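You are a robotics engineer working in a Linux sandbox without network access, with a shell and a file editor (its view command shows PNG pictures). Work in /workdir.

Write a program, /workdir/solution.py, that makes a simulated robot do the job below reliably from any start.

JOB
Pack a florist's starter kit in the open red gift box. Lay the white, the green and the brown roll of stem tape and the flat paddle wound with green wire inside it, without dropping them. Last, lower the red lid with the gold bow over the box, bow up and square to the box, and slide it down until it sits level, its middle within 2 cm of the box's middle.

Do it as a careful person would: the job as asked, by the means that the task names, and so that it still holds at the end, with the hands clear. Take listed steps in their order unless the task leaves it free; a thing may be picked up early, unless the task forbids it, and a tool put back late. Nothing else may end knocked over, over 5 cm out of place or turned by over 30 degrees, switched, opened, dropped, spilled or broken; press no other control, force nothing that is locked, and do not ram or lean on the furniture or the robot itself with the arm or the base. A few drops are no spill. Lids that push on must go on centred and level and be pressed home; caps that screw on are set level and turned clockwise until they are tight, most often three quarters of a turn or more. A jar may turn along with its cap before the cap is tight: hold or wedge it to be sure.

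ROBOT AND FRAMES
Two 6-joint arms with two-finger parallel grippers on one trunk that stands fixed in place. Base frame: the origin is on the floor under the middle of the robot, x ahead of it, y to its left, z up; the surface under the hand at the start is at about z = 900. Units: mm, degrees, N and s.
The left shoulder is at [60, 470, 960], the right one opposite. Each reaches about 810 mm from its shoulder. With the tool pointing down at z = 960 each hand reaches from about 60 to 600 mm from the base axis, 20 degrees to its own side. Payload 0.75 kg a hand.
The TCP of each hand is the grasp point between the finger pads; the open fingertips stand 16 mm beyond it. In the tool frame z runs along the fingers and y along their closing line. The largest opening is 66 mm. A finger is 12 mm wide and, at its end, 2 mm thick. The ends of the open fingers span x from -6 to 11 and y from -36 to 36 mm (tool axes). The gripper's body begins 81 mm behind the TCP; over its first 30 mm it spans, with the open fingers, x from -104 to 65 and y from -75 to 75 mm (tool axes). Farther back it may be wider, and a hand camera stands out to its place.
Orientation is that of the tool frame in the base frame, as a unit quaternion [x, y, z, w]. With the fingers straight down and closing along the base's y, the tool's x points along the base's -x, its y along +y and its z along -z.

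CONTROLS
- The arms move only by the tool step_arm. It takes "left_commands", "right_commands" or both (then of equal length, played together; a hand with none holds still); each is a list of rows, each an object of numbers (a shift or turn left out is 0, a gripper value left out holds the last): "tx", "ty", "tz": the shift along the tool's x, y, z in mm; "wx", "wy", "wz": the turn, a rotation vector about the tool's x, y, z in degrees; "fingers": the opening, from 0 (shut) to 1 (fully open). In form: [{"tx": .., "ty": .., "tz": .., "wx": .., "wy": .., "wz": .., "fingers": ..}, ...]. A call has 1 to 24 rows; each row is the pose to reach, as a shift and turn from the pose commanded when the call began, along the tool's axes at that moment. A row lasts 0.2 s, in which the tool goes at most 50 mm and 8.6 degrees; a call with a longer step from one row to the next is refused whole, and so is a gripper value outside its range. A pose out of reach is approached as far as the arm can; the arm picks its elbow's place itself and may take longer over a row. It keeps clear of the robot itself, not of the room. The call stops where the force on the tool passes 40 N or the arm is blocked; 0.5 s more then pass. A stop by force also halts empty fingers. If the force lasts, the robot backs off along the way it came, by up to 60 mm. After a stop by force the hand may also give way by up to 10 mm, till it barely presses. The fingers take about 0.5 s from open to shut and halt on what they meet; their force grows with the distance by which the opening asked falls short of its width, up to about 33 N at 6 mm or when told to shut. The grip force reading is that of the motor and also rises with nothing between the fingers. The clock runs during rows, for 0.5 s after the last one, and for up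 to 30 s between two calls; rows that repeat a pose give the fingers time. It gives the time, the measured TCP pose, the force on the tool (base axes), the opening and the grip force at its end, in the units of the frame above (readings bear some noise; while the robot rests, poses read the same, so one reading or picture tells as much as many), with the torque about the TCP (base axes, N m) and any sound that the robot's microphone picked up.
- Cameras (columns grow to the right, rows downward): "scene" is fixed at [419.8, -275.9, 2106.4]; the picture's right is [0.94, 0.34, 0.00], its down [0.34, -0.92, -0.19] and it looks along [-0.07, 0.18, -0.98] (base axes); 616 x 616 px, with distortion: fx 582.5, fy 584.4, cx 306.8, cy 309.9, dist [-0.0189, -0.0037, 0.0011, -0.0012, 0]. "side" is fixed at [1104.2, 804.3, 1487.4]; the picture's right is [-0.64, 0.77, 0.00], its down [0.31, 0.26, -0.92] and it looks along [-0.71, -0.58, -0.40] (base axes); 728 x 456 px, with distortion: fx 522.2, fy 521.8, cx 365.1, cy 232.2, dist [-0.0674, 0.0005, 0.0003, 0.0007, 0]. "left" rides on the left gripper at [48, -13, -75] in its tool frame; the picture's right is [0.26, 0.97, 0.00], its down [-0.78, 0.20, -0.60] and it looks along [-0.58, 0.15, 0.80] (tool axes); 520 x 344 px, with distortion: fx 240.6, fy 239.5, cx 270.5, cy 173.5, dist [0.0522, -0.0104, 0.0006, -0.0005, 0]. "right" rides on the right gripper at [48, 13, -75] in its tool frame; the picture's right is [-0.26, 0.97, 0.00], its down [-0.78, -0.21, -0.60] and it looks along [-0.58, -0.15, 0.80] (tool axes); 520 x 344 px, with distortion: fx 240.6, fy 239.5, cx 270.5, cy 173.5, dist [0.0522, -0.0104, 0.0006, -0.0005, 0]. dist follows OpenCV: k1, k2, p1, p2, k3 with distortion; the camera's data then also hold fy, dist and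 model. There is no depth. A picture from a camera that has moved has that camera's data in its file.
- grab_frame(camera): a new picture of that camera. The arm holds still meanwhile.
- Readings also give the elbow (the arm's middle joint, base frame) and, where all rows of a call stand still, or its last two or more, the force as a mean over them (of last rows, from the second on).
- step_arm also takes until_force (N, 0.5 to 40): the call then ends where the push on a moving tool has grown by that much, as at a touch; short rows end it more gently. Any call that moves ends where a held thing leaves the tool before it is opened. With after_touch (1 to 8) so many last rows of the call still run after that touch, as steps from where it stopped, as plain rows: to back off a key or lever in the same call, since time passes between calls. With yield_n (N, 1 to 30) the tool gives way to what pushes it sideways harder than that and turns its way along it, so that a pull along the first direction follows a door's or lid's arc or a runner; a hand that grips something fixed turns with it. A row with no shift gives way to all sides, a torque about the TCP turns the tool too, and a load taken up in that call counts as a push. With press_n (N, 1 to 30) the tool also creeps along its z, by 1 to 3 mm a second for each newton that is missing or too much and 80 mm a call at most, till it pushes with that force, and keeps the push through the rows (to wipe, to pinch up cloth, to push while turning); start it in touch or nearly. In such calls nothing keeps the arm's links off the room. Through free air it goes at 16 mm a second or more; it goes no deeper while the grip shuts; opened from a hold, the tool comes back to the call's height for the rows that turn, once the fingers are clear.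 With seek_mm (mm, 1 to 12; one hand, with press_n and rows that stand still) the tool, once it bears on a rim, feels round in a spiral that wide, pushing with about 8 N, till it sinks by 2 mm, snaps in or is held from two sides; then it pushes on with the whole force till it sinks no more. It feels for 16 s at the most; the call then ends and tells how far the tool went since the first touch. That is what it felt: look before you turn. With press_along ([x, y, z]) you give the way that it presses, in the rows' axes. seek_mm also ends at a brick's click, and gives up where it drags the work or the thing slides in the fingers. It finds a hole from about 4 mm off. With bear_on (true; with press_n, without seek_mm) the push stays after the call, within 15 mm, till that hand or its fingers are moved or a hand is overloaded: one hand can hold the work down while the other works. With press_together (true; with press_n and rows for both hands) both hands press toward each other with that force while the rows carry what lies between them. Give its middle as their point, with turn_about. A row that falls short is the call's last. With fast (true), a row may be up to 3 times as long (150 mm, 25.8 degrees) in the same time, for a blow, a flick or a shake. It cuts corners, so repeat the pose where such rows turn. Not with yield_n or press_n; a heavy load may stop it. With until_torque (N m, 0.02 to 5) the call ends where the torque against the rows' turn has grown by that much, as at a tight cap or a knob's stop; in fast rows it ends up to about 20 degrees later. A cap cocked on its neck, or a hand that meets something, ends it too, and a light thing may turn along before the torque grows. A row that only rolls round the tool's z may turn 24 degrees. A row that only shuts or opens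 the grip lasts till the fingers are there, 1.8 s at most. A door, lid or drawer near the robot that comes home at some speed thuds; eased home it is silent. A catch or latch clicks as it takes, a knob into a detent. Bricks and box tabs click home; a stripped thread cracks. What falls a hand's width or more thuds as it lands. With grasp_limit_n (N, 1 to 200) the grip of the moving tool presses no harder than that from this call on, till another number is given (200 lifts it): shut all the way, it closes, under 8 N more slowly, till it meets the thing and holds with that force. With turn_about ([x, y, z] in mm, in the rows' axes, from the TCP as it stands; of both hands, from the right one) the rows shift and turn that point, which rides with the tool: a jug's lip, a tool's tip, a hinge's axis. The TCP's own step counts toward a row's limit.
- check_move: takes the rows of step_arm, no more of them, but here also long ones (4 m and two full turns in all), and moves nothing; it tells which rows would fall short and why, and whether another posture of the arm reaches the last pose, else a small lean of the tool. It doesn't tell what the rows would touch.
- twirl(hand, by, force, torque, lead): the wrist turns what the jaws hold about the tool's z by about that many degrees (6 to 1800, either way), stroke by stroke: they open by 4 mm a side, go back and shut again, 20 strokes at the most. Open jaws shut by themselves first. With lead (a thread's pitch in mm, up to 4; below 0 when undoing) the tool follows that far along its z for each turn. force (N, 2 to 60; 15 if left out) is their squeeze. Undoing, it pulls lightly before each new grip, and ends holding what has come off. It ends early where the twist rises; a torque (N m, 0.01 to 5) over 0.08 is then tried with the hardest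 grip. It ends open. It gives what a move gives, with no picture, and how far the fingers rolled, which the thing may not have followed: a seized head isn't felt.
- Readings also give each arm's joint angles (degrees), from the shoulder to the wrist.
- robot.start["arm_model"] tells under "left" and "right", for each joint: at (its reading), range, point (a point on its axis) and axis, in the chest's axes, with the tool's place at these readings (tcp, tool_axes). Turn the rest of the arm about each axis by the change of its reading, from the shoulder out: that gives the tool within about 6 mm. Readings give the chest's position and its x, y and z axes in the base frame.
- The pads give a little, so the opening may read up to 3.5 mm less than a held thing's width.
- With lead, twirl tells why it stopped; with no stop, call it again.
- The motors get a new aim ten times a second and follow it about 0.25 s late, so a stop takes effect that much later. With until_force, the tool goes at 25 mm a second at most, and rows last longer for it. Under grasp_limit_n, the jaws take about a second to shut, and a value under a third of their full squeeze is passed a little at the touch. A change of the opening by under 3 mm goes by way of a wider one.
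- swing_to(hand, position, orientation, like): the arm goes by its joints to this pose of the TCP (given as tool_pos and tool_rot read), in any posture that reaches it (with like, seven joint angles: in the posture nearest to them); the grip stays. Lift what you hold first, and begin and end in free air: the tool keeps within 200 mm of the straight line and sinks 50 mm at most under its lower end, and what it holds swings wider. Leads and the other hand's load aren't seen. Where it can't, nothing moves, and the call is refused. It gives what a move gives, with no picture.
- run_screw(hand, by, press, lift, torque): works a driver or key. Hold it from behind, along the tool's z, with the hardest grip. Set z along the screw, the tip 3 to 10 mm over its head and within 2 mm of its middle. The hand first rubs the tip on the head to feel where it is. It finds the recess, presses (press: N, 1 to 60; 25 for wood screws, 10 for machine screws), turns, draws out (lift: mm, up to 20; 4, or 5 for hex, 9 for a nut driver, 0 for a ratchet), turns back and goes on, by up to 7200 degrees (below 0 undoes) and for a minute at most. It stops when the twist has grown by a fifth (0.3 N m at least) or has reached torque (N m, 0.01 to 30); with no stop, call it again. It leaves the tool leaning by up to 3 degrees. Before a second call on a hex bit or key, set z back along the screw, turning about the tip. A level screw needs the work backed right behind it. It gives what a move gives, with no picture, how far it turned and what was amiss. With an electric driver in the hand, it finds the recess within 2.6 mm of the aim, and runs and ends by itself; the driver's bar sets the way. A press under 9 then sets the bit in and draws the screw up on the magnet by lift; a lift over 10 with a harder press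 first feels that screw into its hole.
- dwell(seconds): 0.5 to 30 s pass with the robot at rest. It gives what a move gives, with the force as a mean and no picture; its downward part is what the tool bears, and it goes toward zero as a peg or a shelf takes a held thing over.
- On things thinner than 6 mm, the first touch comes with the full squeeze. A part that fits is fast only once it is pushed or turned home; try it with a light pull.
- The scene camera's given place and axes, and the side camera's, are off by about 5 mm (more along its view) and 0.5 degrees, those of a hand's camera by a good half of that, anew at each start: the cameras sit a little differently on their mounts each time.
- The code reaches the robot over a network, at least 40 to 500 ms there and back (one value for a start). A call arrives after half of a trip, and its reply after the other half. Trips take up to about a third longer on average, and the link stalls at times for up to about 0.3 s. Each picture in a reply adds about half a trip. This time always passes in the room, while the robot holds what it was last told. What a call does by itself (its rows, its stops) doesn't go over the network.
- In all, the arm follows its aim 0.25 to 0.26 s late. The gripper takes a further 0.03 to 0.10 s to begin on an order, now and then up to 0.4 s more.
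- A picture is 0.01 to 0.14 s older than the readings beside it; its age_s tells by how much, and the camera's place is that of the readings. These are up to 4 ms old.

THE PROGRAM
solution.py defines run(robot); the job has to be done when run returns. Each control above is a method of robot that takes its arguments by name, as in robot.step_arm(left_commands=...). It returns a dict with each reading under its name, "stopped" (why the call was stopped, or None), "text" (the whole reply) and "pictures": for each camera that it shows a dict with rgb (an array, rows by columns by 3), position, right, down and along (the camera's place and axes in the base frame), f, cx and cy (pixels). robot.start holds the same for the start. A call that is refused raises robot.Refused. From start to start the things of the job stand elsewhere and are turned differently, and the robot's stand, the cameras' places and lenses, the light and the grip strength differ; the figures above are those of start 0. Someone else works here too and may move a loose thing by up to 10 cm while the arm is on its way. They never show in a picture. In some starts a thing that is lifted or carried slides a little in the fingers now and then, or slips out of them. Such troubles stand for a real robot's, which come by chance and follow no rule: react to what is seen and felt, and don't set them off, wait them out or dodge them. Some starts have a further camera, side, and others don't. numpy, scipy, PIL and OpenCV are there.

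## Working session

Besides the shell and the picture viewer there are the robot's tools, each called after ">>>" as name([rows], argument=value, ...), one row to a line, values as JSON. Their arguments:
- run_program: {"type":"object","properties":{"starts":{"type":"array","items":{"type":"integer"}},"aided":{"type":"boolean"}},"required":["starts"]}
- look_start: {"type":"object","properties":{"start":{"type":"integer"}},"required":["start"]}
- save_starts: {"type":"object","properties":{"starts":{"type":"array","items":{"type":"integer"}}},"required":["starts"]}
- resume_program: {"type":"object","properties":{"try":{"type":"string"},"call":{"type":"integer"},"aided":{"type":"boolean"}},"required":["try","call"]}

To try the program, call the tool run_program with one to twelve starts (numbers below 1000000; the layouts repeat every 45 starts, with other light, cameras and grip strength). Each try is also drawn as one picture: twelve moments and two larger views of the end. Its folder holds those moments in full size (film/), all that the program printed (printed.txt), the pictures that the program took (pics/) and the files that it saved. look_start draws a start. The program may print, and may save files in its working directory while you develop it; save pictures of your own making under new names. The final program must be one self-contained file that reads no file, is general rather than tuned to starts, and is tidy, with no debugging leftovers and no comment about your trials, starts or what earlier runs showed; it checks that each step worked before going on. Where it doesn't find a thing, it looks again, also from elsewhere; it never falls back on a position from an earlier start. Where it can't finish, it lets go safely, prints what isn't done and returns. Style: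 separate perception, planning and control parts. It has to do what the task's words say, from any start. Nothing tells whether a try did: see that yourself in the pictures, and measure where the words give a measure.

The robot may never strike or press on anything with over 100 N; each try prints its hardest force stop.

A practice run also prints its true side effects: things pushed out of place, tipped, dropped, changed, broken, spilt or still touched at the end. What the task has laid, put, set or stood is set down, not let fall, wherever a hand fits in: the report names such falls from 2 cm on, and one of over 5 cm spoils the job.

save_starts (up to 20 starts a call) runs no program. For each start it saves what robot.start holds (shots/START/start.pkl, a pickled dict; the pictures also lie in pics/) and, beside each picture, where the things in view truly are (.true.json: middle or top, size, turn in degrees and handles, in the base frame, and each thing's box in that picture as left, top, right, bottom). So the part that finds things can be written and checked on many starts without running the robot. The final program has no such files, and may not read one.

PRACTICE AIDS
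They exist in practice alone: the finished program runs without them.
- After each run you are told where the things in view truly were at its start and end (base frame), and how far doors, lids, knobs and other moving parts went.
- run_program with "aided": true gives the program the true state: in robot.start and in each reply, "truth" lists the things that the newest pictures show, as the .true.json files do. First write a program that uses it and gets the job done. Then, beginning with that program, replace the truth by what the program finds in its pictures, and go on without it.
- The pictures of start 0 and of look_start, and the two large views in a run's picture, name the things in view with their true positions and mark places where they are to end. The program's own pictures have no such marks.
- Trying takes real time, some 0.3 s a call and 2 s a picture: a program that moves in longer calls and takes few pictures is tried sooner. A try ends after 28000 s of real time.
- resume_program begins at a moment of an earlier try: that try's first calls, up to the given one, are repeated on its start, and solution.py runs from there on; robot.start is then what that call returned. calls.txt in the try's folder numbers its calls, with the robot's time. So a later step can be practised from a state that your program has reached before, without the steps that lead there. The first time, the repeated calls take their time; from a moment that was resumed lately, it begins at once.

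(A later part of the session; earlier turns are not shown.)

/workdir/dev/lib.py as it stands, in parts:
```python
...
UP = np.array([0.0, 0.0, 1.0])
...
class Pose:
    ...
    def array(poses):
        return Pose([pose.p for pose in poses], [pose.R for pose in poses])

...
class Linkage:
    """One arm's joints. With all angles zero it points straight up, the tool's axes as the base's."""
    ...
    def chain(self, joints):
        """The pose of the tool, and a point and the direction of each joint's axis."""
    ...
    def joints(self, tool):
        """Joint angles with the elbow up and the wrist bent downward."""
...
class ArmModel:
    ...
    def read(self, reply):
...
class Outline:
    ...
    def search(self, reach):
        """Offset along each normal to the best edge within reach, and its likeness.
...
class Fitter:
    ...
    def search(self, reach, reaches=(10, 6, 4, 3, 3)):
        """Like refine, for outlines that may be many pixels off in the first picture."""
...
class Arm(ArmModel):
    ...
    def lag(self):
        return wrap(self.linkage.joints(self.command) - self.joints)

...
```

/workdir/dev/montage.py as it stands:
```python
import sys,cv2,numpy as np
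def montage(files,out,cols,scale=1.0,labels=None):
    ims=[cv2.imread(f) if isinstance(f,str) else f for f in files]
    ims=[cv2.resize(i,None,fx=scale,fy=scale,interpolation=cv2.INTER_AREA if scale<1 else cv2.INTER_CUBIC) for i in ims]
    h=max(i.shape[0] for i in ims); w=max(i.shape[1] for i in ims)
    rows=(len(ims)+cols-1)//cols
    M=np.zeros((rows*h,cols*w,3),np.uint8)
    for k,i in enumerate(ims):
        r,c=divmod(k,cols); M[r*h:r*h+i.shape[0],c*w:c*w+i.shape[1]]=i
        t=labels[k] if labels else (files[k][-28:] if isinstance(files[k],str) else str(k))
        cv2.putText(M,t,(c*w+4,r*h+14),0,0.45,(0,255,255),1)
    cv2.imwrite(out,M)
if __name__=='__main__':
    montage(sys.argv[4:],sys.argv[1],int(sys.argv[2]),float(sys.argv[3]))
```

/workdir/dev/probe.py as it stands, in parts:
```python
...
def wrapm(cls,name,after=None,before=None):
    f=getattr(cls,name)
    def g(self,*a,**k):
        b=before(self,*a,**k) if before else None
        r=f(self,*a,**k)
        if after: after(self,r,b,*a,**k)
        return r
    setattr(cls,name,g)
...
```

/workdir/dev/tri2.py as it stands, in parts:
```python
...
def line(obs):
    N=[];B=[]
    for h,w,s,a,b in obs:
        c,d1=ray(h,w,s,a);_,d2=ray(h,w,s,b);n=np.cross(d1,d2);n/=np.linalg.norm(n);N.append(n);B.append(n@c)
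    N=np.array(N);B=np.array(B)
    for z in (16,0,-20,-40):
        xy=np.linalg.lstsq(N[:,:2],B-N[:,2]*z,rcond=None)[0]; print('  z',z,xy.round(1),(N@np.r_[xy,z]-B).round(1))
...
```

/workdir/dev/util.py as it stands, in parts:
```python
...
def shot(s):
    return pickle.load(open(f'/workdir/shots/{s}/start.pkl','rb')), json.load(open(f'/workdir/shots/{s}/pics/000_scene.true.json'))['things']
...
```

```bash
cd /workdir; for s in 1 2 4 5 6 7; do echo "#### $s"; grep -E "PLAN|TROUBLE|STOPPED|SOUND" runs/012_start$s/log.txt | cut -c1-150; done; grep -B8 -A14 "slid in" runs/012_start1/log.txt | cut -c1-260 | head -30
```

```text
#### 1
[14] === PLAN white roll left lean 22 final True merit 2.8 end (565.9 88.2 903.5 y-72.8 t0.0) stretch 417 573 3s
[35] === PLAN green roll left lean 32 final True merit 4.6 end (568.1 81.3 916.6 y-72.7 t0.0) stretch 279 550 3s
[39] TROUBLE the green roll isn't where it was expected
[42] === PLAN green roll left lean 32 final True merit 4.7 end (568.1 81.3 916.6 y-72.7 t0.0) stretch 320 549 3s
[63] === PLAN brown roll left lean 32 final True merit 4.8 end (567.3 86.0 929.7 y-72.7 t0.0) stretch 317 550 3s
[84] === PLAN paddle right lean 0 final False merit 3.5 end (360.0 -105.0 900.0 y120.0 t0.0) stretch 512 490 5s
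[106] === PLAN paddle left lean 32 final True merit 5.5 end (569.3 80.6 942.8 y-27.7 t0.0) stretch 552 553 3s
[117] TROUBLE the paddle has slid in the fingers
[119] === PLAN paddle left lean 32 final True merit 7.3 end (569.3 80.7 942.8 y-27.7 t0.0) stretch 582 552 3s
[130] === PLAN lid right lean 25 final False merit 2.0 end (395.0 -140.0 900.0 y105.0 t0.0) stretch 555 458 3s
[153] === PLAN lid left lean 55 final True merit 5.7 end (572.6 67.7 972.1 y-72.8 t0.0) stretch 538 541 0s
#### 2
[14] === PLAN white roll left lean 27 final True merit 0.8 end (528.3 20.2 903.5 y-73.4 t0.0) stretch 413 584 3s
[35] === PLAN green roll left lean 32 final True merit 1.5 end (528.4 17.1 916.6 y-73.4 t0.0) stretch 283 575 3s
[57] === PLAN brown roll left lean 32 final True merit 2.0 end (535.3 22.0 929.7 y-58.5 t0.0) stretch 387 574 7s
[79] === PLAN paddle right lean 39 final True merit 3.9 end (537.3 15.3 942.8 y31.5 t0.0) stretch 417 559 4s
[100] === PLAN lid right lean 55 final True merit 4.1 end (534.7 -0.1 972.1 y16.5 t0.0) stretch 413 553 3s
#### 4
[14] === PLAN white roll left lean 27 final True merit 0.7 end (505.2 2.2 903.5 y-10.0 t0.0) stretch 518 583 4s
[36] === PLAN green roll left lean 32 final True merit 1.5 end (513.1 3.4 916.6 y-10.1 t0.0) stretch 352 576 5s
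[57] === PLAN brown roll right lean 27 final True merit 2.9 end (505.2 -2.4 929.7 y49.9 t0.0) stretch 489 570 5s
[79] === PLAN paddle right lean 32 final True merit 4.6 end (512.1 -3.6 942.8 y34.9 t0.0) stretch 306 562 4s
[101] === PLAN lid right lean 0 final False merit 2.2 end (430.0 -210.0 900.0 y60.0 t0.0) stretch 501 485 2s
[121] === PLAN lid right lean 49 final True merit 2.4 end (527.1 0.9 972.1 y79.9 t0.0) stretch 333 572 2s
#### 5
[14] === PLAN white roll left lean 17 final True merit 6.9 end (533.2 105.2 903.5 y-20.7 t0.0) stretch 392 541 2s
[35] === PLAN green roll left lean 17 final True merit 7.1 end (535.1 104.8 916.6 y-20.8 t0.0) stretch 315 543 1s
[57] === PLAN brown roll left lean 22 final True merit 7.2 end (534.0 104.5 929.7 y-35.7 t0.0) stretch 367 531 1s
[78] === PLAN paddle left lean 25 final True merit 5.3 end (539.7 103.0 942.8 y-80.7 t0.0) stretch 513 556 2s
[100] === PLAN lid right lean 43 final False merit 2.3 end (395.0 -70.0 900.0 y120.0 t0.0) stretch 551 514 3s
[122] === PLAN lid left lean 37 final True merit 7.0 end (555.3 104.5 972.1 y-20.6 t0.0) stretch 513 527 0s
[126] TROUBLE the lid isn't where it was expected
[130] === PLAN lid left lean 49 final True merit 6.3 end (555.3 104.5 972.1 y-20.6 t0.0) stretch 537 488 0s
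#### 6
[14] === PLAN white roll left lean 0 final False merit 0.4 end (395.0 35.0 900.0 y0.0 t0.0) stretch 573 559 3s
[19] TROUBLE the white roll isn't where it was expected
[23] === PLAN white roll left lean 6 final False merit 0.9 end (395.0 0.0 900.0 y0.0 t0.0) stretch 538 572 3s
[45] === PLAN white roll right lean 22 final True merit 3.0 end (518.6 -45.8 903.5 y5.2 t0.0) stretch 518 572 2s
[67] === PLAN green roll left lean 0 final False merit 2.7 end (360.0 70.0 900.0 y0.0 t0.0) stretch 469 512 2s
[88] === PLAN green roll right lean 32 final True merit 4.5 end (524.9 -38.2 916.6 y5.2 t0.0) stretch 518 551 3s
[110] === PLAN brown roll right lean 32 final True merit 5.1 end (525.4 -36.9 929.7 y20.2 t0.0) stretch 521 547 0s
[132] === PLAN paddle right lean 0 final False merit 3.2 end (325.0 -315.0 900.0 y90.0 t0.0) stretch 367 347 7s
[153] === PLAN paddle right lean 25 final True merit 4.3 end (532.6 -44.3 942.8 y35.2 t0.0) stretch 303 560 6s
[175] === PLAN lid right lean 0 final False merit 3.4 end (360.0 -105.0 900.0 y90.0 t0.0) stretch 534 508 2s
[196] === PLAN lid right lean 55 final True merit 5.3 end (539.1 -43.9 972.1 y5.1 t0.0) stretch 371 541 0s
#### 7
[14] === PLAN white roll left lean 17 final True merit 4.5 end (517.7 124.0 903.5 y-0.3 t0.0) stretch 562 553 4s
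[36] === PLAN green roll left lean 22 final True merit 6.2 end (522.7 123.2 916.6 y-0.2 t0.0) stretch 406 546 0s
[57] === PLAN brown roll left lean 27 final True merit 6.5 end (523.1 119.8 929.7 y-0.3 t0.0) stretch 353 539 0s
[78] === PLAN paddle left lean 25 final True merit 5.9 end (532.2 116.5 942.8 y-30.3 t0.0) stretch 517 554 2s
[99] === PLAN lid right lean 31 final False merit 2.1 end (360.0 -70.0 900.0 y120.0 t0.0) stretch 555 504 3s
[120] === PLAN lid left lean 49 final True merit 6.1 end (539.3 123.4 972.1 y-0.3 t0.0) stretch 493 527 0s
[110]   miss [1.5 -0.2 7.7 -1.0 -0.3 0.1] F [12.0 -26.4 1.0] w 63.9
[111] look lid:94/99 paddle:134/141 c1 dh [0.3 -0.5 -0.2 -0.1 -0.1 -0.1] paddle d[-0.5 0.1 0.0 0.0 -0.0 0.1] (359.7 -103.6 900.0 y-60.0 t0.0) T(351 -106 z900-918 y121 t0)
[112]   miss [0.8 -0.0 -0.5 0.2 0.2 0.0] F [11.3 -24.3 0.7] w 63.9
[113] look lid:95/103 paddle:152/166 c0 dh [-0.1 -0.1 -0.3 0.0 0.1 -0.0] paddle d[-0.1 -0.1 0.0 -0.0 -0.0 0.2] (359.6 -103.7 900.0 y-59.8 t0.0) T(351 -106 z900-918 y121 t0)
[114]   miss [0.0 -1.2 -6.4 0.4 0.3 -0.1] F [2.2 -4.9 6.1] w 63.9
[115]   opening 0 49.4
[116]   miss [0.7 -1.8 2.4 -0.3 -0.5 -0.1] F [-0.8 0.1 -9.3] w 49.4
[117] look lid:88/91 paddle:151/176 c1 dh [0.2 0.0 0.7 -0.0 -0.0 0.0] paddle d[0.1 0.4 0.5 0.0 -0.3 -0.1] (359.4 -101.7 922.8 y-59.6 t0.4) T(351 -104 z922-941 y121 t0)
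[117] TROUBLE the paddle has slid in the fingers
[118]   miss [-0.5 -1.5 -6.2 0.7 0.6 0.1] F [-11.0 25.5 -10.6] w 49.4
[118] PRINT Trying again: the paddle has slid in the fingers
[119] survey
[119] === PLAN paddle left lean 32 final True merit 7.3 end (569.3 80.7 942.8 y-27.7 t0.0) stretch 582 552 3s
[121] look box:167/171 lid:42/44 paddle:138/175 c1 dh [-0.0 -0.5 0.2 -0.1 0.0 -0.2] paddle d[-0.0 -0.2 0.2 0.4 -0.0 0.0] (569.1 77.1 996.6 y-28.0 t0.6) T(559 76 z996-1015 y153 t1) box d[-0.6 -0.2 0.0 -0.0 -0.0 -0.1] (571.9 67.5 900.0 y17.2 t0.0) T(561 67 z900-
[122]   miss [-1.3 -1.1 1.5 0.0 -0.3 0.2] F [21.9 -18.9 2.6] w 49.4
[123]   miss [-0.8 0.1 -7.4 0.0 0.3 -0.1] F [18.5 -14.4 2.5] w 49.4
[124]   opening 64 64.4
[125]   miss [-0.6 0.1 -8.8 0.1 0.6 -0.5] F [-1.9 2.2 -7.6] w 64.4
[126] look box:285/290 lid:43/45 brown:14/14 paddle:91/93 c2 dh [0.3 -0.2 1.0 -0.0 -0.0 -0.0] paddle d[0.8 -0.4 0.0 -0.0 -0.0 1.0] (569.5 80.4 942.8 y-26.8 t0.0) T(560 79 z943-961 y153 t0)
[130] survey
[130] === PLAN lid right lean 25 final False merit 2.0 end (395.0 -140.0 900.0 y105.0 t0.0) stretch 555 458 3s
[133] look lid:265/270 c1 dh [0.0 1.2 0.6 0.2 -0.3 -0.0] lid d[1.5 -1.6 -0.0 -0.0 0.0 0.1] (577.4 -187.5 900.0 y-21.2 t0.0) T(567 -188 z900-952 y-21 t0)
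[134]   miss [-3.1 -0.3 4.8 0.0 -0.5 -0.3] F [22.4 15.8 4.5] w 42.5
[135] look lid:334/337 c0 dh [-0.1 -0.1 -0.5 -0.0 0.0 -0.0] lid d[0.3 0.1 0.0 0.0 -0.0 -0.1] (577.7 -187.4 900.0 y-21.3 t0.0) T(567 -188 z900-952 y-21 t0)
[136]   miss [2.2 0.0 6.6 0.5 -0.5 -0.2] F [25.0 19.1 2.4] w 42.5
```

```bash
cd /workdir; cat > dev/stat.py <<'E'
import re,sys,glob,numpy as np
rows=[]
for d in sys.argv[1:]:
    L=open(d+'/log.txt').read().split('\n'); g=[];p=[]
    for i,l in enumerate(L):
        m=re.match(r'\[(\d+)\]\s+opening (\d+) ([\d.]+)',l)
        if m and 'miss' in L[i-1]:
            v=[float(x) for x in re.search(r'miss \[(.*?)\]',L[i-1])[1].split()]
            (g if m[2]=='0' else p).append('%.0f/%.0f'%(np.hypot(*v[:2]),v[2])+(':'+m[3] if m[2]=='0' else ''))
    low=[]
    for l in L:
        if ' look ' in l:
            sh={k:(int(a),int(b)) for k,a,b in re.findall(r'(\w+):(\d+)/(\d+)',l)}
            for k in re.findall(r'(\w+) d\[',l):
                if k in sh and sh[k][1]>=25 and sh[k][0]/sh[k][1]<0.62: low.append(l.split()[0]+k+':%d/%d'%sh[k])
    print(d,'\n  grasp',*g,'\n  place',*p,'\n  low',*low)
E
mv dev/stat.py dev/stats.py; python3 dev/stats.py runs/012_*; for s in 1 2 4 5 6 7; do echo "## $s"; tail -16 runs/012_start$s/log.txt | cut -c1-270 | grep -E "look|miss" | tail -9 | sed -E 's/ dh \[[^]]*\]//; s/ F \[.*//'; done
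```

```text
runs/012_start1 
  grasp 1/0:21.8 0/-1:22.9 2/0:22.9 1/-0:49.5 1/-6:49.4 0/-5:15.0 1/-1:15.3 
  place 1/-4 2/-2 1/-2 1/-3 1/-7 2/-2 
  low [39]green:4/208 [170]box:87/148
runs/012_start2 
  grasp 0/-1:21.9 1/1:23.1 0/1:22.7 1/0:49.4 1/1:15.4 
  place 2/-4 2/-3 1/-3 2/-4 
  low
runs/012_start4 
  grasp 1/1:22.9 1/-1:22.4 1/0:22.9 0/-0:49.5 0/0:15.2 1/-1:15.2 
  place 1/-4 2/-2 2/-3 1/-3 0/-2 
  low
runs/012_start5 
  grasp 2/-0:21.5 2/1:21.6 1/0:21.8 1/0:49.3 1/-1:15.5 1/-5:15.0 
  place 1/-4 0/-3 1/-3 1/-4 2/-3 
  low [126]lid:4/323
runs/012_start6 
  grasp 1/-5:20.8 0/-3:21.4 1/-0:20.9 1/0:23.1 1/-1:22.8 1/0:49.3 1/-2:49.3 2/0:14.9 1/0:15.0 
  place 1/-3 1/-4 1/-2 2/-3 1/-3 0/-2 0/-4 1/-2 
  low [19]white:5/213 [211]box:81/138
runs/012_start7 
  grasp 1/-4:20.8 2/-0:21.7 1/-0:22.2 1/-0:49.5 0/-3:14.8 1/-0:15.4 
  place 4/-4 3/-3 3/-3 2/-3 1/-3 
  low
## 1
[167] look box:78/103 lid:430/447 c1 lid d[-0.2 0.5 0.4 0.3 -0.3 0.1] (568.3 74.5 1021.8 y-74.0 t7.3) T(555 74 z1007-1089 y106 t7) box d[0.0 -0.6 -0.0 0.0 0.0 -0.0] (572.7 67.0 900.0 y17.2 t0.0) T(561 67 z900-972 y17 t0)
[168]   miss [3.1 2.4 -4.5 0.2 0.5 0.1]
[170] look box:87/148 lid:415/442 c1 lid d[-0.0 -0.0 0.1 0.0 -0.0 -0.0] (562.6 68.2 999.0 y-73.4 t7.6) T(549 68 z984-1066 y107 t7) box d[0.8 0.7 -0.0 0.0 0.0 -0.3] (573.5 67.7 900.0 y16.9 t0.0) T(561 67 z900-972 y17 t0)
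[171]   miss [-0.1 -0.2 -0.7 0.0 0.0 -0.2]
[172]   miss [0.8 0.2 0.5 -0.0 -0.2 -0.0]
[173]   miss [-0.5 0.6 -0.2 -0.0 0.3 0.0]
[174]   miss [-0.8 0.5 -1.8 0.4 0.5 -0.2]
[176] look box:38/38 lid:414/431 c1 lid d[0.3 -0.3 -0.3 0.2 0.5 -0.4] (582.2 63.5 944.8 y-72.7 t0.1) T(572 62 z946-998 y108 t0) box d[2.6 0.8 -0.0 -0.0 0.0 -0.0] (576.1 68.5 900.0 y16.9 t0.0) T(571 62 z900-972 y18 t0)
[178]   miss [-1.0 1.0 5.3 0.0 -0.1 -0.1]
## 2
[113] look lid:434/461 c1 lid d[-0.1 -0.3 0.1 0.2 0.0 0.1] (532.2 -7.6 1018.8 y16.3 t6.6) T(534 -16 z1005-1084 y-164 t7) box d[0.0 0.0 0.0 0.0 0.0 0.0] (534.7 -0.1 900.0 y16.5 t0.0) T(538 -7 z900-972 y107 t0)
[114]   miss [1.0 0.7 0.9 0.1 -0.2 -0.0]
[116] look box:57/57 lid:427/455 c1 lid d[0.1 0.1 -0.2 0.0 -0.0 -0.0] (529.7 -8.8 993.7 y16.4 t6.8) T(531 -18 z979-1059 y-164 t7) box d[0.4 0.1 0.0 -0.0 0.0 0.1] (535.1 0.0 900.0 y16.6 t0.0) T(538 -7 z900-972 y107 t0)
[117]   miss [0.4 0.3 -1.6 -0.1 0.2 -0.0]
[118]   miss [-0.7 1.6 0.1 -0.1 0.2 0.0]
[119]   miss [-0.8 -0.7 -0.6 -0.1 -0.3 -0.2]
[120]   miss [-0.4 -2.1 -4.1 -0.3 -0.2 -0.4]
[122] look lid:411/439 c0 lid d[0.3 -0.3 -0.4 0.2 0.4 -0.3] (538.9 9.0 946.8 y17.1 t0.5) T(542 3 z945-999 y-163 t1) box d[0.0 0.0 0.0 0.0 0.0 0.0] (535.1 0.0 900.0 y16.6 t0.0) T(542 2 z900-972 y107 t0)
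[124]   miss [0.7 -3.3 7.6 0.4 -0.6 -0.2]
## 4
[134] look lid:348/439 c2 lid d[-0.4 -0.3 0.9 -0.2 -0.2 -0.2] (520.9 -1.4 1014.7 y80.3 t6.9) T(517 -15 z1002-1081 y-100 t7) box d[0.0 0.0 0.0 0.0 0.0 0.0] (527.1 0.9 900.0 y79.9 t0.0) T(526 -13 z900-972 y-100 t0)
[135]   miss [-1.4 -0.7 4.8 0.1 -0.6 0.3]
[137] look lid:343/435 c0 lid d[-0.0 0.0 0.1 -0.0 -0.0 -0.1] (521.0 -3.2 989.7 y79.8 t6.5) T(517 -17 z978-1055 y-100 t6) box d[0.0 0.0 0.0 0.0 0.0 0.0] (527.1 0.9 900.0 y79.9 t0.0) T(526 -13 z900-972 y-100 t0)
[138]   miss [-0.4 0.4 1.3 0.1 -0.3 -0.2]
[139]   miss [1.5 1.5 -6.0 -0.1 0.6 -0.4]
[140]   miss [0.1 -0.8 -0.1 -0.2 0.1 0.2]
[141]   miss [-2.0 -1.2 -1.1 -0.6 0.2 0.7]
[143] look box:54/58 lid:335/421 c1 lid d[0.0 -0.3 0.0 0.0 0.2 -0.1] (536.1 7.8 944.2 y79.2 t0.4) T(535 -5 z946-998 y-101 t0) box d[2.9 0.7 0.0 -0.0 0.0 -0.7] (530.0 1.6 900.0 y79.2 t0.0) T(534 -6 z900-972 y-101 t0)
[145]   miss [-0.8 -0.7 2.2 -0.0 -0.2 0.4]
## 5
[144] look box:86/104 lid:403/455 c5 lid d[-0.2 -0.2 0.5 0.5 -0.2 0.3] (552.9 110.8 1025.9 y-21.0 t7.9) T(546 126 z1009-1092 y-21 t7) box d[-2.0 1.1 0.0 0.0 0.0 -0.5] (553.3 105.7 900.0 y68.8 t0.0) T(550 117 z900-972 y69 t0)
[145]   miss [-1.4 -1.6 -5.0 0.5 0.3 -0.2]
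[147] look box:75/108 lid:401/451 c5 lid d[0.0 -0.0 -0.2 0.1 -0.0 0.0] (551.1 114.2 999.4 y-20.8 t7.6) T(545 130 z984-1065 y-21 t7) box d[-2.7 1.2 0.0 0.0 -0.0 0.0] (550.6 106.9 900.0 y68.9 t0.0) T(550 117 z900-972 y69 t0)
[148]   miss [-1.9 -2.1 1.4 0.1 0.1 -0.2]
[149]   miss [0.8 -1.6 -0.0 -0.5 -0.4 -0.1]
[150]   miss [-0.8 -0.5 0.5 0.1 0.1 0.2]
[151]   miss [-1.4 0.7 -3.0 0.4 0.4 0.0]
[153] look lid:409/451 c0 lid d[0.1 -0.0 -0.1 0.2 0.1 0.1] (555.4 98.4 945.7 y-21.4 t0.5) T(550 112 z945-999 y-21 t0) box d[0.0 0.0 0.0 -0.0 -0.0 0.0] (550.6 106.9 900.0 y68.9 t0.0) T(551 112 z900-972 y68 t0)
[155]   miss [-1.9 3.6 4.8 -0.1 -0.3 0.1]
## 6
[211] look box:81/138 lid:389/436 c2 lid d[0.4 -0.3 0.1 0.1 0.1 -0.1] (532.8 -52.6 1014.7 y4.5 t6.3) T(532 -55 z1002-1080 y6 t6) box d[0.2 0.2 -0.0 0.0 0.0 -0.3] (539.4 -43.8 900.0 y4.8 t0.0) T(539 -44 z900-972 y-174 t0)
[212]   miss [-1.5 -0.5 -0.3 -0.0 0.0 -0.0]
[214] look box:107/135 lid:384/440 c5 lid d[0.1 0.2 -0.3 0.1 0.0 0.0] (535.5 -50.2 995.1 y4.7 t7.0) T(533 -52 z980-1061 y6 t7) box d[-0.3 3.1 -0.0 -0.0 0.0 0.3] (539.1 -40.6 900.0 y5.1 t0.0) T(539 -44 z900-972 y-174 t0)
[215]   miss [1.4 0.3 0.2 0.0 0.2 -0.0]
[216]   miss [-0.0 0.4 0.4 0.5 0.1 -0.2]
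[217]   miss [-0.2 0.9 0.2 0.0 0.2 -0.3]
[218]   miss [-0.7 -1.0 -1.7 -0.4 0.5 -0.4]
[220] look box:29/29 lid:375/434 c3 lid d[0.1 -0.4 -0.2 0.2 0.3 -0.4] (544.9 -34.9 944.6 y5.8 t0.3) T(545 -33 z945-997 y6 t0) box d[2.0 1.0 -0.0 -0.0 0.0 0.9] (541.1 -39.6 900.0 y6.0 t0.0) T(545 -34 z900-972 y-174 t0)
[222]   miss [0.3 -1.1 7.7 0.1 -0.3 -0.1]
## 7
[134] look box:2/3 lid:411/448 c5 lid d[-0.1 -0.3 0.4 0.3 -0.1 0.1] (533.1 126.1 1020.9 y-0.5 t7.4) T(544 127 z1006-1088 y0 t7) box d[0.3 -0.1 0.0 0.0 0.0 -0.1] (539.6 123.3 900.0 y-0.3 t0.0) T(553 120 z900-972 y-90 t0)
[135]   miss [-0.1 -0.0 -6.2 0.8 0.1 0.4]
[137] look box:2/2 lid:412/449 c1 lid d[0.0 0.0 -0.0 -0.0 -0.0 -0.1] (533.6 128.7 1000.5 y-0.3 t7.7) T(545 130 z985-1068 y0 t7) box d[0.2 -0.0 0.0 0.0 0.0 -0.1] (539.8 123.3 900.0 y-0.4 t0.0) T(553 120 z900-972 y-90 t0)
[138]   miss [0.6 0.2 1.1 -0.2 0.1 -0.3]
[139]   miss [1.0 -1.0 1.8 -0.7 -0.4 -0.1]
[140]   miss [-0.8 0.1 -0.5 0.2 0.6 -0.1]
[141]   miss [-1.2 1.2 -2.6 0.4 0.7 0.1]
[143] look box:30/38 lid:357/424 c4 lid d[0.2 -0.0 -0.2 0.0 0.2 -0.1] (547.0 116.7 945.5 y-0.5 t0.7) T(560 115 z945-1000 y0 t1) box d[5.4 -6.8 0.0 0.0 0.0 -2.6] (545.2 116.5 900.0 y-3.0 t0.0) T(560 115 z900-972 y-90 t0)
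[145]   miss [-1.9 -0.6 4.5 -0.2 0.3 -0.2]
```

```bash
cd /workdir; cat >> dev/probe.py <<'E'
    lagf=open('lag.txt','w')
    def sent(a,r,b,commands,*x,**k):
        seq=[b[1]]+list(commands); J=[a.linkage.joints(c) for c in seq[-3:]]
        print(json.dumps(dict(n=R.n,side=a.side,before=list(b[0]),after=list(a.joints),lag=list(a.lag()),lag0=list(b[2]),last=list(J[-1]-J[-2]),rows=len(commands),w=a.opening,F=list(a.force))),file=lagf,flush=True)
    wrapm(Arm,'send',sent,lambda a,*x,**k:(a.joints,a.command,a.lag()))
E
```

```text
(no output)
```

>>> run_program(starts=[8,9,10,11,12,13,14,15,16,17], aided=true)

```text
start 8: the program ran to its end; ended at 336 s after 173 calls; force stops 0; side effects: none; picture: runs/013_start8/film.png
truly, at the start (base frame, mm): stem tape middle [605.0, 123.0, 906.0], turned 153.0 degrees; gift box top [450.0, -96.0, 904.0], turned -90.0 degrees; stem tape middle [342.0, 164.0, 906.0], turned 4.0 degrees; stem tape middle [317.0, -124.0, 906.0], turned 4.0 degrees; paddle of florist wire middle [335.0, -274.0, 909.0], turned 100.0 degrees; box lid middle [529.0, -330.0, 926.0], turned -91.0 degrees; gift box middle [450.0, -96.0, 936.0], turned -90.0 degrees
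truly, at the end (base frame, mm): stem tape middle [465.0, -107.0, 910.0], turned 147.0 degrees; gift box top [456.0, -87.0, 904.0], turned -89.0 degrees; stem tape middle [466.0, -104.0, 923.0], turned -103.0 degrees; stem tape middle [466.0, -103.0, 936.0], turned 23.0 degrees; paddle of florist wire middle [462.0, -100.0, 952.0], turned 15.0 degrees; box lid middle [456.0, -86.0, 972.0], turned -179.0 degrees; gift box middle [456.0, -87.0, 936.0], turned -89.0 degrees

start 9: the program ran to its end; ended at 303 s after 153 calls; force stops 0; side effects: none; picture: runs/013_start9/film.png
truly, at the start (base frame, mm): stem tape middle [529.0, 304.0, 906.0], turned 119.0 degrees; gift box top [547.0, 83.0, 904.0], turned -79.0 degrees; stem tape middle [393.0, 255.0, 906.0], turned 7.0 degrees; stem tape middle [307.0, 120.0, 906.0], turned 6.0 degrees; paddle of florist wire middle [313.0, -69.0, 909.0], turned 71.0 degrees; box lid middle [506.0, -159.0, 926.0], turned 68.0 degrees; gift box middle [547.0, 83.0, 936.0], turned -79.0 degrees
truly, at the end (base frame, mm): stem tape middle [556.0, 98.0, 910.0], turned 57.0 degrees; stem tape middle [558.0, 96.0, 923.0], turned -42.0 degrees; stem tape middle [558.0, 97.0, 936.0], turned 5.0 degrees; paddle of florist wire middle [554.0, 92.0, 952.0], turned 176.0 degrees; box lid middle [557.0, 78.0, 972.0], turned 100.0 degrees; gift box middle [557.0, 79.0, 936.0], turned -79.0 degrees
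Trying again: the lid has slid in the fingers

start 10: the program ran to its end; ended at 349 s after 159 calls; force stops 0; side effects: none; picture: runs/013_start10/film.png
truly, at the start (base frame, mm): stem tape middle [567.0, 257.0, 906.0], turned -41.0 degrees; gift box top [590.0, 75.0, 904.0], turned -80.0 degrees; stem tape middle [453.0, 265.0, 906.0], turned -99.0 degrees; stem tape middle [358.0, 73.0, 906.0], turned 141.0 degrees; paddle of florist wire middle [365.0, -68.0, 909.0], turned 103.0 degrees; box lid middle [490.0, -260.0, 926.0], turned -67.0 degrees; gift box middle [590.0, 75.0, 936.0], turned -80.0 degrees
truly, at the end (base frame, mm): stem tape middle [594.0, 88.0, 910.0], turned -89.0 degrees; gift box top [597.0, 68.0, 904.0], turned -80.0 degrees; stem tape middle [601.0, 89.0, 923.0], turned -134.0 degrees; stem tape middle [602.0, 89.0, 936.0], turned 160.0 degrees; paddle of florist wire middle [596.0, 80.0, 952.0], turned 145.0 degrees; box lid middle [598.0, 68.0, 972.0], turned -80.0 degrees; gift box middle [597.0, 68.0, 936.0], turned -80.0 degrees
Trying again: the brown roll isn't where it was expected

start 11: the program ran to its end; ended at 338 s after 170 calls; force stops 0; side effects: none; picture: runs/013_start11/film.png
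truly, at the start (base frame, mm): stem tape middle [461.0, 246.0, 906.0], turned -140.0 degrees; gift box top [553.0, 39.0, 904.0], turned -108.0 degrees; stem tape middle [340.0, 170.0, 906.0], turned -53.0 degrees; stem tape middle [307.0, 3.0, 906.0], turned 171.0 degrees; paddle of florist wire middle [376.0, -198.0, 909.0], turned -136.0 degrees; box lid middle [509.0, -372.0, 926.0], turned -173.0 degrees; gift box middle [553.0, 39.0, 936.0], turned -108.0 degrees
truly, at the end (base frame, mm): stem tape middle [534.0, 39.0, 910.0], turned -131.0 degrees; gift box top [554.0, 33.0, 904.0], turned -108.0 degrees; stem tape middle [541.0, 36.0, 923.0], turned 2.0 degrees; stem tape middle [537.0, 38.0, 936.0], turned -86.0 degrees; paddle of florist wire middle [546.0, 43.0, 952.0], turned -63.0 degrees; box lid middle [554.0, 32.0, 972.0], turned -18.0 degrees; gift box middle [554.0, 33.0, 936.0], turned -108.0 degrees

start 12: the program ran to its end; ended at 381 s after 179 calls; force stops 0; side effects: none; picture: runs/013_start12/film.png
truly, at the start (base frame, mm): stem tape middle [327.0, 157.0, 906.0], turned 96.0 degrees; gift box top [510.0, -33.0, 904.0], turned 87.0 degrees; stem tape middle [331.0, 260.0, 906.0], turned 88.0 degrees; stem tape middle [310.0, 35.0, 906.0], turned 72.0 degrees; paddle of florist wire middle [306.0, -124.0, 909.0], turned 83.0 degrees; box lid middle [511.0, -258.0, 926.0], turned -107.0 degrees; gift box middle [510.0, -33.0, 936.0], turned 87.0 degrees
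truly, at the end (base frame, mm): stem tape middle [515.0, -45.0, 910.0], turned 134.0 degrees; gift box top [515.0, -26.0, 904.0], turned 87.0 degrees; stem tape middle [515.0, -38.0, 923.0], turned 148.0 degrees; stem tape middle [525.0, -41.0, 936.0], turned 64.0 degrees; paddle of florist wire middle [523.0, -33.0, 952.0], turned 42.0 degrees; box lid middle [516.0, -26.0, 972.0], turned -93.0 degrees; gift box middle [515.0, -26.0, 936.0], turned 87.0 degrees
Trying again: the white roll isn't where it was expected

start 13: the program ran to its end; ended at 355 s after 171 calls; force stops 0; side effects: none; picture: runs/013_start13/film.png
truly, at the start (base frame, mm): stem tape middle [574.0, 82.0, 906.0], turned -68.0 degrees; gift box top [471.0, -75.0, 904.0], turned 99.0 degrees; stem tape middle [463.0, 77.0, 906.0], turned 51.0 degrees; stem tape middle [307.0, -23.0, 906.0], turned 112.0 degrees; paddle of florist wire middle [341.0, -305.0, 909.0], turned -85.0 degrees; box lid middle [516.0, -358.0, 926.0], turned 79.0 degrees; gift box middle [471.0, -75.0, 936.0], turned 99.0 degrees
truly, at the end (base frame, mm): stem tape middle [494.0, -51.0, 910.0], turned 167.0 degrees; stem tape middle [493.0, -50.0, 923.0], turned 31.0 degrees; stem tape middle [490.0, -50.0, 936.0], turned 92.0 degrees; paddle of florist wire middle [490.0, -52.0, 952.0], turned -126.0 degrees; box lid middle [476.0, -69.0, 972.0], turned 9.0 degrees; gift box middle [477.0, -70.0, 936.0], turned 99.0 degrees

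start 14: the program ran to its end; ended at 283 s after 130 calls; force stops 0; side effects: none; picture: runs/013_start14/film.png
truly, at the start (base frame, mm): stem tape middle [595.0, 161.0, 906.0], turned 9.0 degrees; gift box top [496.0, 13.0, 904.0], turned -180.0 degrees; stem tape middle [407.0, 254.0, 906.0], turned 123.0 degrees; stem tape middle [320.0, 35.0, 906.0], turned 19.0 degrees; paddle of florist wire middle [312.0, -82.0, 909.0], turned -10.0 degrees; box lid middle [471.0, -233.0, 926.0], turned 10.0 degrees; gift box middle [496.0, 13.0, 936.0], turned -180.0 degrees
truly, at the end (base frame, mm): stem tape middle [503.0, 39.0, 910.0], turned -25.0 degrees; gift box top [500.0, 20.0, 904.0], turned -180.0 degrees; stem tape middle [500.0, 33.0, 923.0], turned 65.0 degrees; stem tape middle [503.0, 40.0, 936.0], turned 32.0 degrees; paddle of florist wire middle [502.0, 34.0, 952.0], turned 45.0 degrees; box lid middle [499.0, 20.0, 972.0], turned 90.0 degrees; gift box middle [500.0, 20.0, 936.0], turned -180.0 degrees

start 15: the program ran to its end; ended at 373 s after 172 calls; force stops 0; side effects: none; picture: runs/013_start15/film.png
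truly, at the start (base frame, mm): stem tape middle [532.0, 183.0, 906.0], turned 120.0 degrees; gift box top [567.0, -80.0, 904.0], turned -160.0 degrees; stem tape middle [403.0, 25.0, 906.0], turned -149.0 degrees; stem tape middle [372.0, -75.0, 906.0], turned -3.0 degrees; paddle of florist wire middle [350.0, -239.0, 909.0], turned 5.0 degrees; box lid middle [540.0, -378.0, 926.0], turned -9.0 degrees; gift box middle [567.0, -80.0, 936.0], turned -160.0 degrees
truly, at the end (base frame, mm): stem tape middle [554.0, -81.0, 910.0], turned 165.0 degrees; stem tape middle [559.0, -78.0, 923.0], turned 172.0 degrees; stem tape middle [558.0, -77.0, 936.0], turned -22.0 degrees; paddle of florist wire middle [566.0, -77.0, 952.0], turned 35.0 degrees; box lid middle [572.0, -74.0, 972.0], turned 20.0 degrees; gift box middle [571.0, -74.0, 936.0], turned -160.0 degrees

start 16: the program ran to its end; ended at 274 s after 136 calls; force stops 0; side effects: none; picture: runs/013_start16/film.png
truly, at the start (base frame, mm): stem tape middle [451.0, 156.0, 906.0], turned 20.0 degrees; gift box top [463.0, -2.0, 904.0], turned -101.0 degrees; stem tape middle [353.0, 247.0, 906.0], turned -110.0 degrees; stem tape middle [312.0, -33.0, 906.0], turned 65.0 degrees; paddle of florist wire middle [323.0, -191.0, 909.0], turned 109.0 degrees; box lid middle [516.0, -258.0, 926.0], turned 157.0 degrees; gift box middle [463.0, -2.0, 936.0], turned -101.0 degrees
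truly, at the end (base frame, mm): stem tape middle [447.0, 3.0, 910.0], turned 31.0 degrees; gift box top [469.0, 5.0, 904.0], turned -101.0 degrees; stem tape middle [456.0, 4.0, 923.0], turned -87.0 degrees; stem tape middle [453.0, 6.0, 936.0], turned 77.0 degrees; paddle of florist wire middle [456.0, 9.0, 952.0], turned 64.0 degrees; box lid middle [471.0, 5.0, 972.0], turned -101.0 degrees; gift box middle [469.0, 5.0, 936.0], turned -101.0 degrees
Trying again: the white roll isn't where it was expected

start 17: the program ran to its end; ended at 357 s after 149 calls; force stops 0; side effects: none; picture: runs/013_start17/film.png
truly, at the start (base frame, mm): stem tape middle [562.0, 201.0, 906.0], turned -87.0 degrees; gift box top [510.0, -4.0, 904.0], turned 170.0 degrees; stem tape middle [311.0, 239.0, 906.0], turned -156.0 degrees; stem tape middle [310.0, 52.0, 906.0], turned -77.0 degrees; paddle of florist wire middle [319.0, -153.0, 909.0], turned 75.0 degrees; box lid middle [504.0, -279.0, 926.0], turned 16.0 degrees; gift box middle [510.0, -4.0, 936.0], turned 170.0 degrees
truly, at the end (base frame, mm): stem tape middle [498.0, 0.0, 910.0], turned -72.0 degrees; gift box top [518.0, 2.0, 904.0], turned 170.0 degrees; stem tape middle [503.0, 0.0, 923.0], turned -113.0 degrees; stem tape middle [502.0, -3.0, 936.0], turned -44.0 degrees; paddle of florist wire middle [510.0, -4.0, 952.0], turned 65.0 degrees; box lid middle [518.0, 2.0, 972.0], turned 80.0 degrees; gift box middle [518.0, 2.0, 936.0], turned 170.0 degrees
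```

```bash
cd /workdir; python3 dev/stats.py runs/013_*; grep -B12 -A6 "slid in" runs/013_start9/log.txt | cut -c1-250 | head -19; grep -h -E "STOPPED|SOUND" runs/013_*/log.txt | cut -c1-200
```

```text
runs/013_start10 
  grasp 1/0:22.0 1/-0:22.3 2/-1:22.4 1/1:49.2 1/1:14.7 1/0:15.0 
  place 1/-4 1/-2 1/-2 1/-3 1/-2 
  low [61]brown:9/212
runs/013_start11 
  grasp 1/-0:22.1 0/-0:22.9 1/-1:22.3 1/1:49.4 1/-4:49.3 1/0:14.9 0/0:15.2 
  place 1/-4 1/-4 1/-3 0/-3 2/-3 1/-3 
  low
runs/013_start12 
  grasp 0/-0:21.2 1/-0:22.0 1/-0:21.6 1/-1:22.6 0/-0:22.6 1/-0:49.6 1/1:15.4 
  place 1/-3 1/-4 0/-1 1/-4 1/-3 1/-4 
  low [18]white:5/195 [140]paddle:122/201
runs/013_start13 
  grasp 2/-1:22.3 1/1:22.0 1/-5:20.7 2/-1:21.7 1/0:22.9 0/-0:49.1 1/1:15.0 
  place 1/-2 1/-3 1/-2 2/-2 2/-2 3/-3 
  low
runs/013_start14 
  grasp 0/-2:21.4 1/-1:22.5 0/-0:21.8 1/2:49.3 0/1:15.4 
  place 2/-4 1/-4 1/-3 2/-3 
  low
runs/013_start15 
  grasp 1/-5:20.6 0/-1:21.7 1/-0:22.9 0/-1:22.0 0/-0:49.1 0/0:49.2 1/0:15.3 
  place 0/-2 1/-4 2/-3 0/-2 1/-6 1/-4 
  low
runs/013_start16 
  grasp 1/0:21.8 1/0:23.0 1/-2:21.4 1/0:49.5 1/1:15.4 
  place 2/-4 2/-3 0/-3 1/-3 
  low [18]white:0/181 [122]box:41/73
runs/013_start17 
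  grasp 2/1:22.3 0/-0:22.9 0/-0:23.4 1/0:49.4 1/-1:14.9 1/1:15.6 
  place 2/-4 2/-2 1/-3 0/-4 0/-2 
  low [125]lid:150/253 [131]lid:162/271
runs/013_start8 
  grasp 1/0:22.9 0/-2:21.2 0/0:21.4 1/-4:20.5 0/-0:21.1 0/0:49.3 1/3:14.9 
  place 1/-3 1/-4 1/-1 2/-3 1/-3 0/-1 
  low
runs/013_start9 
  grasp 0/0:21.9 0/0:22.7 1/-0:22.5 0/0:49.3 2/1:14.9 1/-10:14.9 
  place 2/-3 2/-2 1/-2 1/-6 1/-3 
  low
[119] look box:43/43 lid:343/349 c5 dh [-0.8 -1.8 0.2 0.5 0.3 -0.2] lid d[1.1 -0.4 -0.0 -0.0 0.0 -0.5] (396.1 -140.4 900.0 y119.5 t0.0) T(390 -142 z900-952 y120 t0)
[122] survey
[122] === PLAN lid left lean 49 final True merit 4.6 end (557.9 86.1 972.1 y-79.1 t0.0) stretch 551 551 3s
[125] look lid:217/235 c2 dh [-0.1 0.2 -0.7 0.4 -0.0 0.0] lid d[1.3 -0.8 0.0 -0.0 0.0 0.3] (399.2 -139.5 900.0 y-60.1 t0.0) T(390 -142 z900-952 y120 t0)
[126]   miss [0.5 -1.1 9.2 -0.9 -0.1 0.4] F [14.3 -27.0 0.1] w 42.6
[127] look lid:272/298 c0 dh [0.0 0.0 -0.2 -0.1 0.1 -0.0] lid d[-0.3 0.1 0.0 0.0 -0.0 -0.0] (398.9 -139.4 900.0 y-60.1 t0.0) T(390 -142 z900-952 y120 t0)
[128]   miss [-0.3 0.2 -3.7 0.4 0.0 -0.1] F [12.3 -23.2 1.1] w 42.6
[129] look lid:271/300 c1 dh [0.0 0.1 -0.7 0.1 -0.0 0.0] lid d[-0.1 -0.3 0.0 -0.0 0.0 0.1] (398.8 -139.6 900.0 y-60.0 t0.0) T(390 -142 z900-952 y120 t0)
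[130]   miss [-0.1 1.2 -10.3 0.9 0.3 -0.1] F [3.2 -3.4 5.6] w 42.6
[131]   opening 0 14.9
[132]   miss [0.0 -0.2 1.7 -0.0 -0.1 -0.1] F [2.0 -0.2 -9.4] w 14.9
[133] look lid:288/308 c0 dh [0.0 0.0 0.0 0.0 0.0 0.0] lid d[0.7 -0.7 0.2 -0.1 0.0 0.0] (397.9 -139.6 922.6 y-59.9 t0.1) T(389 -143 z923-975 y120 t0)
[133] TROUBLE the lid has slid in the fingers
[134]   miss [0.4 -1.0 -9.9 0.9 0.4 -0.1] F [-12.6 26.1 -10.1] w 14.9
[134] PRINT Trying again: the lid has slid in the fingers
[135] survey
[135] === PLAN lid left lean 50 final True merit 7.0 end (557.9 86.1 972.1 y-79.2 t0.0) stretch 585 554 0s
[138] look lid:466/488 c4 dh [0.5 -1.4 0.8 -0.2 -0.0 -0.4] lid d[0.1 -0.1 0.2 0.1 -0.0 0.0] (552.2 90.5 1013.6 y-79.7 t6.5) T(543 90 z1002-1081 y100 t6) box d[0.0 0.0 0.0 0.0 0.0 0.0] (557.9 86.1 900.0 y10.8 t0.0) T(551 82 z900-972 y-79 t0)
[139]   miss [0.4 0.4 -0.5 -0.1 0.1 0.1] F [21.8 -10.3 2.8] w 14.9
```

```bash
cd /workdir; cat > dev/t14.py <<'E'
from util import *
import glob
D=[]
for d in sorted(glob.glob('/workdir/runs/013_*')):
    for l in open(d+'/lag.txt'):
        r=json.loads(l); r['run']=int(d.split('start')[1]); D.append(r)
im=np.full((1000,1500,3),255,np.uint8)
for j in range(6):
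    x0,y0=(j%3)*500,(j//3)*500
    for r in D:
        a=np.array(r['after']); b=np.array(r['before']); mv=a[j]-b[j]
        lever=np.sin(np.radians(a[1]))*306+np.sin(np.radians(a[1]+a[2]))*306
        if j==2: lever=np.sin(np.radians(a[1]+a[2]))*500
        if j in(0,3,4,5): lever=r['run']*50-380+(20 if r['side']=='left' else 0)+np.random.rand()*12
        if abs(mv)<0.15: continue
        c=(0,0,255) if r['last'][j]>0 else (255,0,0)
        if r['rows']>12: c=(0,170,255) if r['last'][j]>0 else (255,200,0)
        cv2.circle(im,(int(x0+lever*0.8),int(y0+250-r['lag'][j]*(80 if j in(1,2) else 300))),2,c,-1)
    for k in range(-3,4): cv2.line(im,(x0,y0+250-k*80),(x0+490,y0+250-k*80),(200,200,200) if k else (0,0,0))
cv2.imwrite('/workdir/v/a.png',im)
E
cd dev; python3 t14.py
```

```text
(no output)
```

View /workdir/v/a.png

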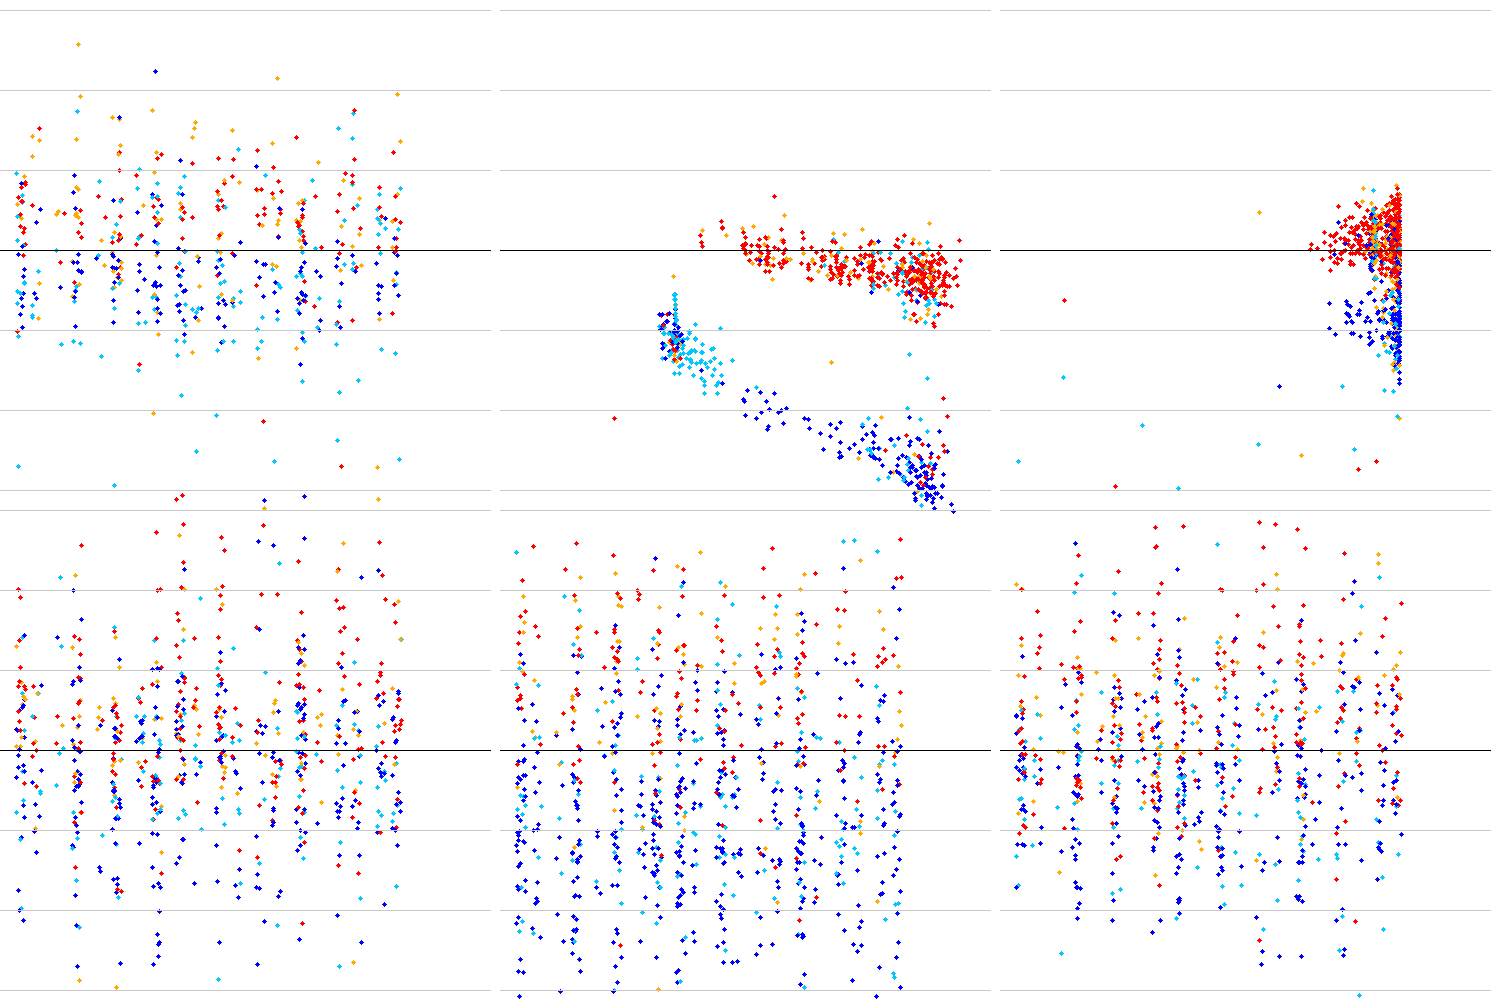

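```bash
cd /workdir; cat > dev/t15.py <<'E'
from util import *
import glob
D=[]
for d in sorted(glob.glob('/workdir/runs/013_*')):
    for l in open(d+'/lag.txt'):
        r=json.loads(l); r['run']=int(d.split('start')[1]); D.append(r)
st,_=shot(0); L=Linkage(st,'left'); print(L.upper,L.fore,L.hand)
def levers(a):
    pose,pts,axes=L.chain(a); cg=pts[4]+pose.R[:,2]*100
    return ((cg-pts)*np.cross(UP,axes)).sum(axis=1)
for r in D: r['lev']=levers(np.array(r['after']))
for j in range(6):
  for sg in (1,-1):
    S=[r for r in D if r['rows']<=12 and (r['after'][j]-r['before'][j])*sg>0.25 and r['last'][j]*sg>0.02 and abs(r['lag'][j])<4 and r['after'][1]>-5]
    y=np.array([r['lag'][j] for r in S]); lev=np.array([r['lev'][j] for r in S]); X=np.c_[np.ones(len(S)),lev/100][:,:2 if j in(1,2,4) else 1]
    w=np.ones(len(S))
    for _ in range(5):
        c=np.linalg.lstsq(X*w[:,None],y*w,rcond=None)[0]; e=y-X@c; w=1/np.sqrt(1+(e/0.3)**2)
    key=np.array([r['run']*2+(r['side']=='left') for r in S]); m={k:np.median(e[key==k]) for k in set(key)}
    e2=e-np.array([m[k] for k in key])
    print(j,sg,len(S),c,'lev',lev.min().round(),lev.max().round(),'sd %.2f'%e.std(),'between %.2f within %.2f'%(np.std(list(m.values())),e2.std()),'mad %.2f'%(1.48*np.median(abs(e2))))
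    if j in(1,2): print('    ',np.array([m.get(k,np.nan) for k in range(16,36)]))
E
cd dev; python3 t15.py
```

```text
305.8280726159716 299.97391553266766 199.68840727493424
0 1 44 [0.14] lev 0.0 0.0 sd 0.11 between 0.08 within 0.08 mad 0.05
0 -1 55 [-0.13] lev 0.0 0.0 sd 0.08 between 0.06 within 0.07 mad 0.04
1 1 287 [0.52 0.15] lev -631.0 -295.0 sd 0.16 between 0.09 within 0.16 mad 0.13
     [-0.12 -0.05  0.08 -0.04  0.04 -0.02 -0.07 -0.04  0.05  0.04 -0.01  0.16 -0.05  0.04  0.02  0.25  0.08  0.24 -0.01 -0.01]
1 -1 109 [-0.37  0.44] lev -629.0 -296.0 sd 0.18 between 0.10 within 0.17 mad 0.11
     [ 0.05  0.17 -0.14 -0.01  0.14  0.12  0.03  0.06 -0.1   0.08 -0.06 -0.1   0.08  0.06 -0.01 -0.12  0.   -0.05 -0.15  0.13]
2 1 354 [0.2  0.03] lev -380.0 -250.0 sd 0.26 between 0.06 within 0.26 mad 0.25
     [-0.    0.02  0.13  0.05  0.01 -0.01 -0.06 -0.11 -0.03  0.01  0.11  0.   -0.1  -0.05  0.03  0.02 -0.02 -0.13 -0.02 -0.03]
2 -1 150 [-0.72  0.06] lev -377.0 -262.0 sd 0.29 between 0.10 within 0.28 mad 0.25
     [ 0.02 -0.16 -0.19  0.05 -0.08 -0.15 -0.05  0.09  0.08  0.05 -0.01 -0.02 -0.01  0.02  0.1  -0.2  -0.16  0.15  0.01 -0.04]
3 1 175 [0.14] lev -65.0 70.0 sd 0.30 between 0.12 within 0.27 mad 0.19
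3 -1 175 [-0.11] lev -66.0 71.0 sd 0.29 between 0.16 within 0.28 mad 0.24
4 1 153 [0.27 0.27] lev -81.0 21.0 sd 0.27 between 0.12 within 0.25 mad 0.23
4 -1 352 [-0.3   0.18] lev -81.0 30.0 sd 0.27 between 0.08 within 0.27 mad 0.26
5 1 197 [0.12] lev -0.0 0.0 sd 0.28 between 0.11 within 0.27 mad 0.25
5 -1 196 [-0.15] lev -0.0 0.0 sd 0.27 between 0.15 within 0.25 mad 0.22
```

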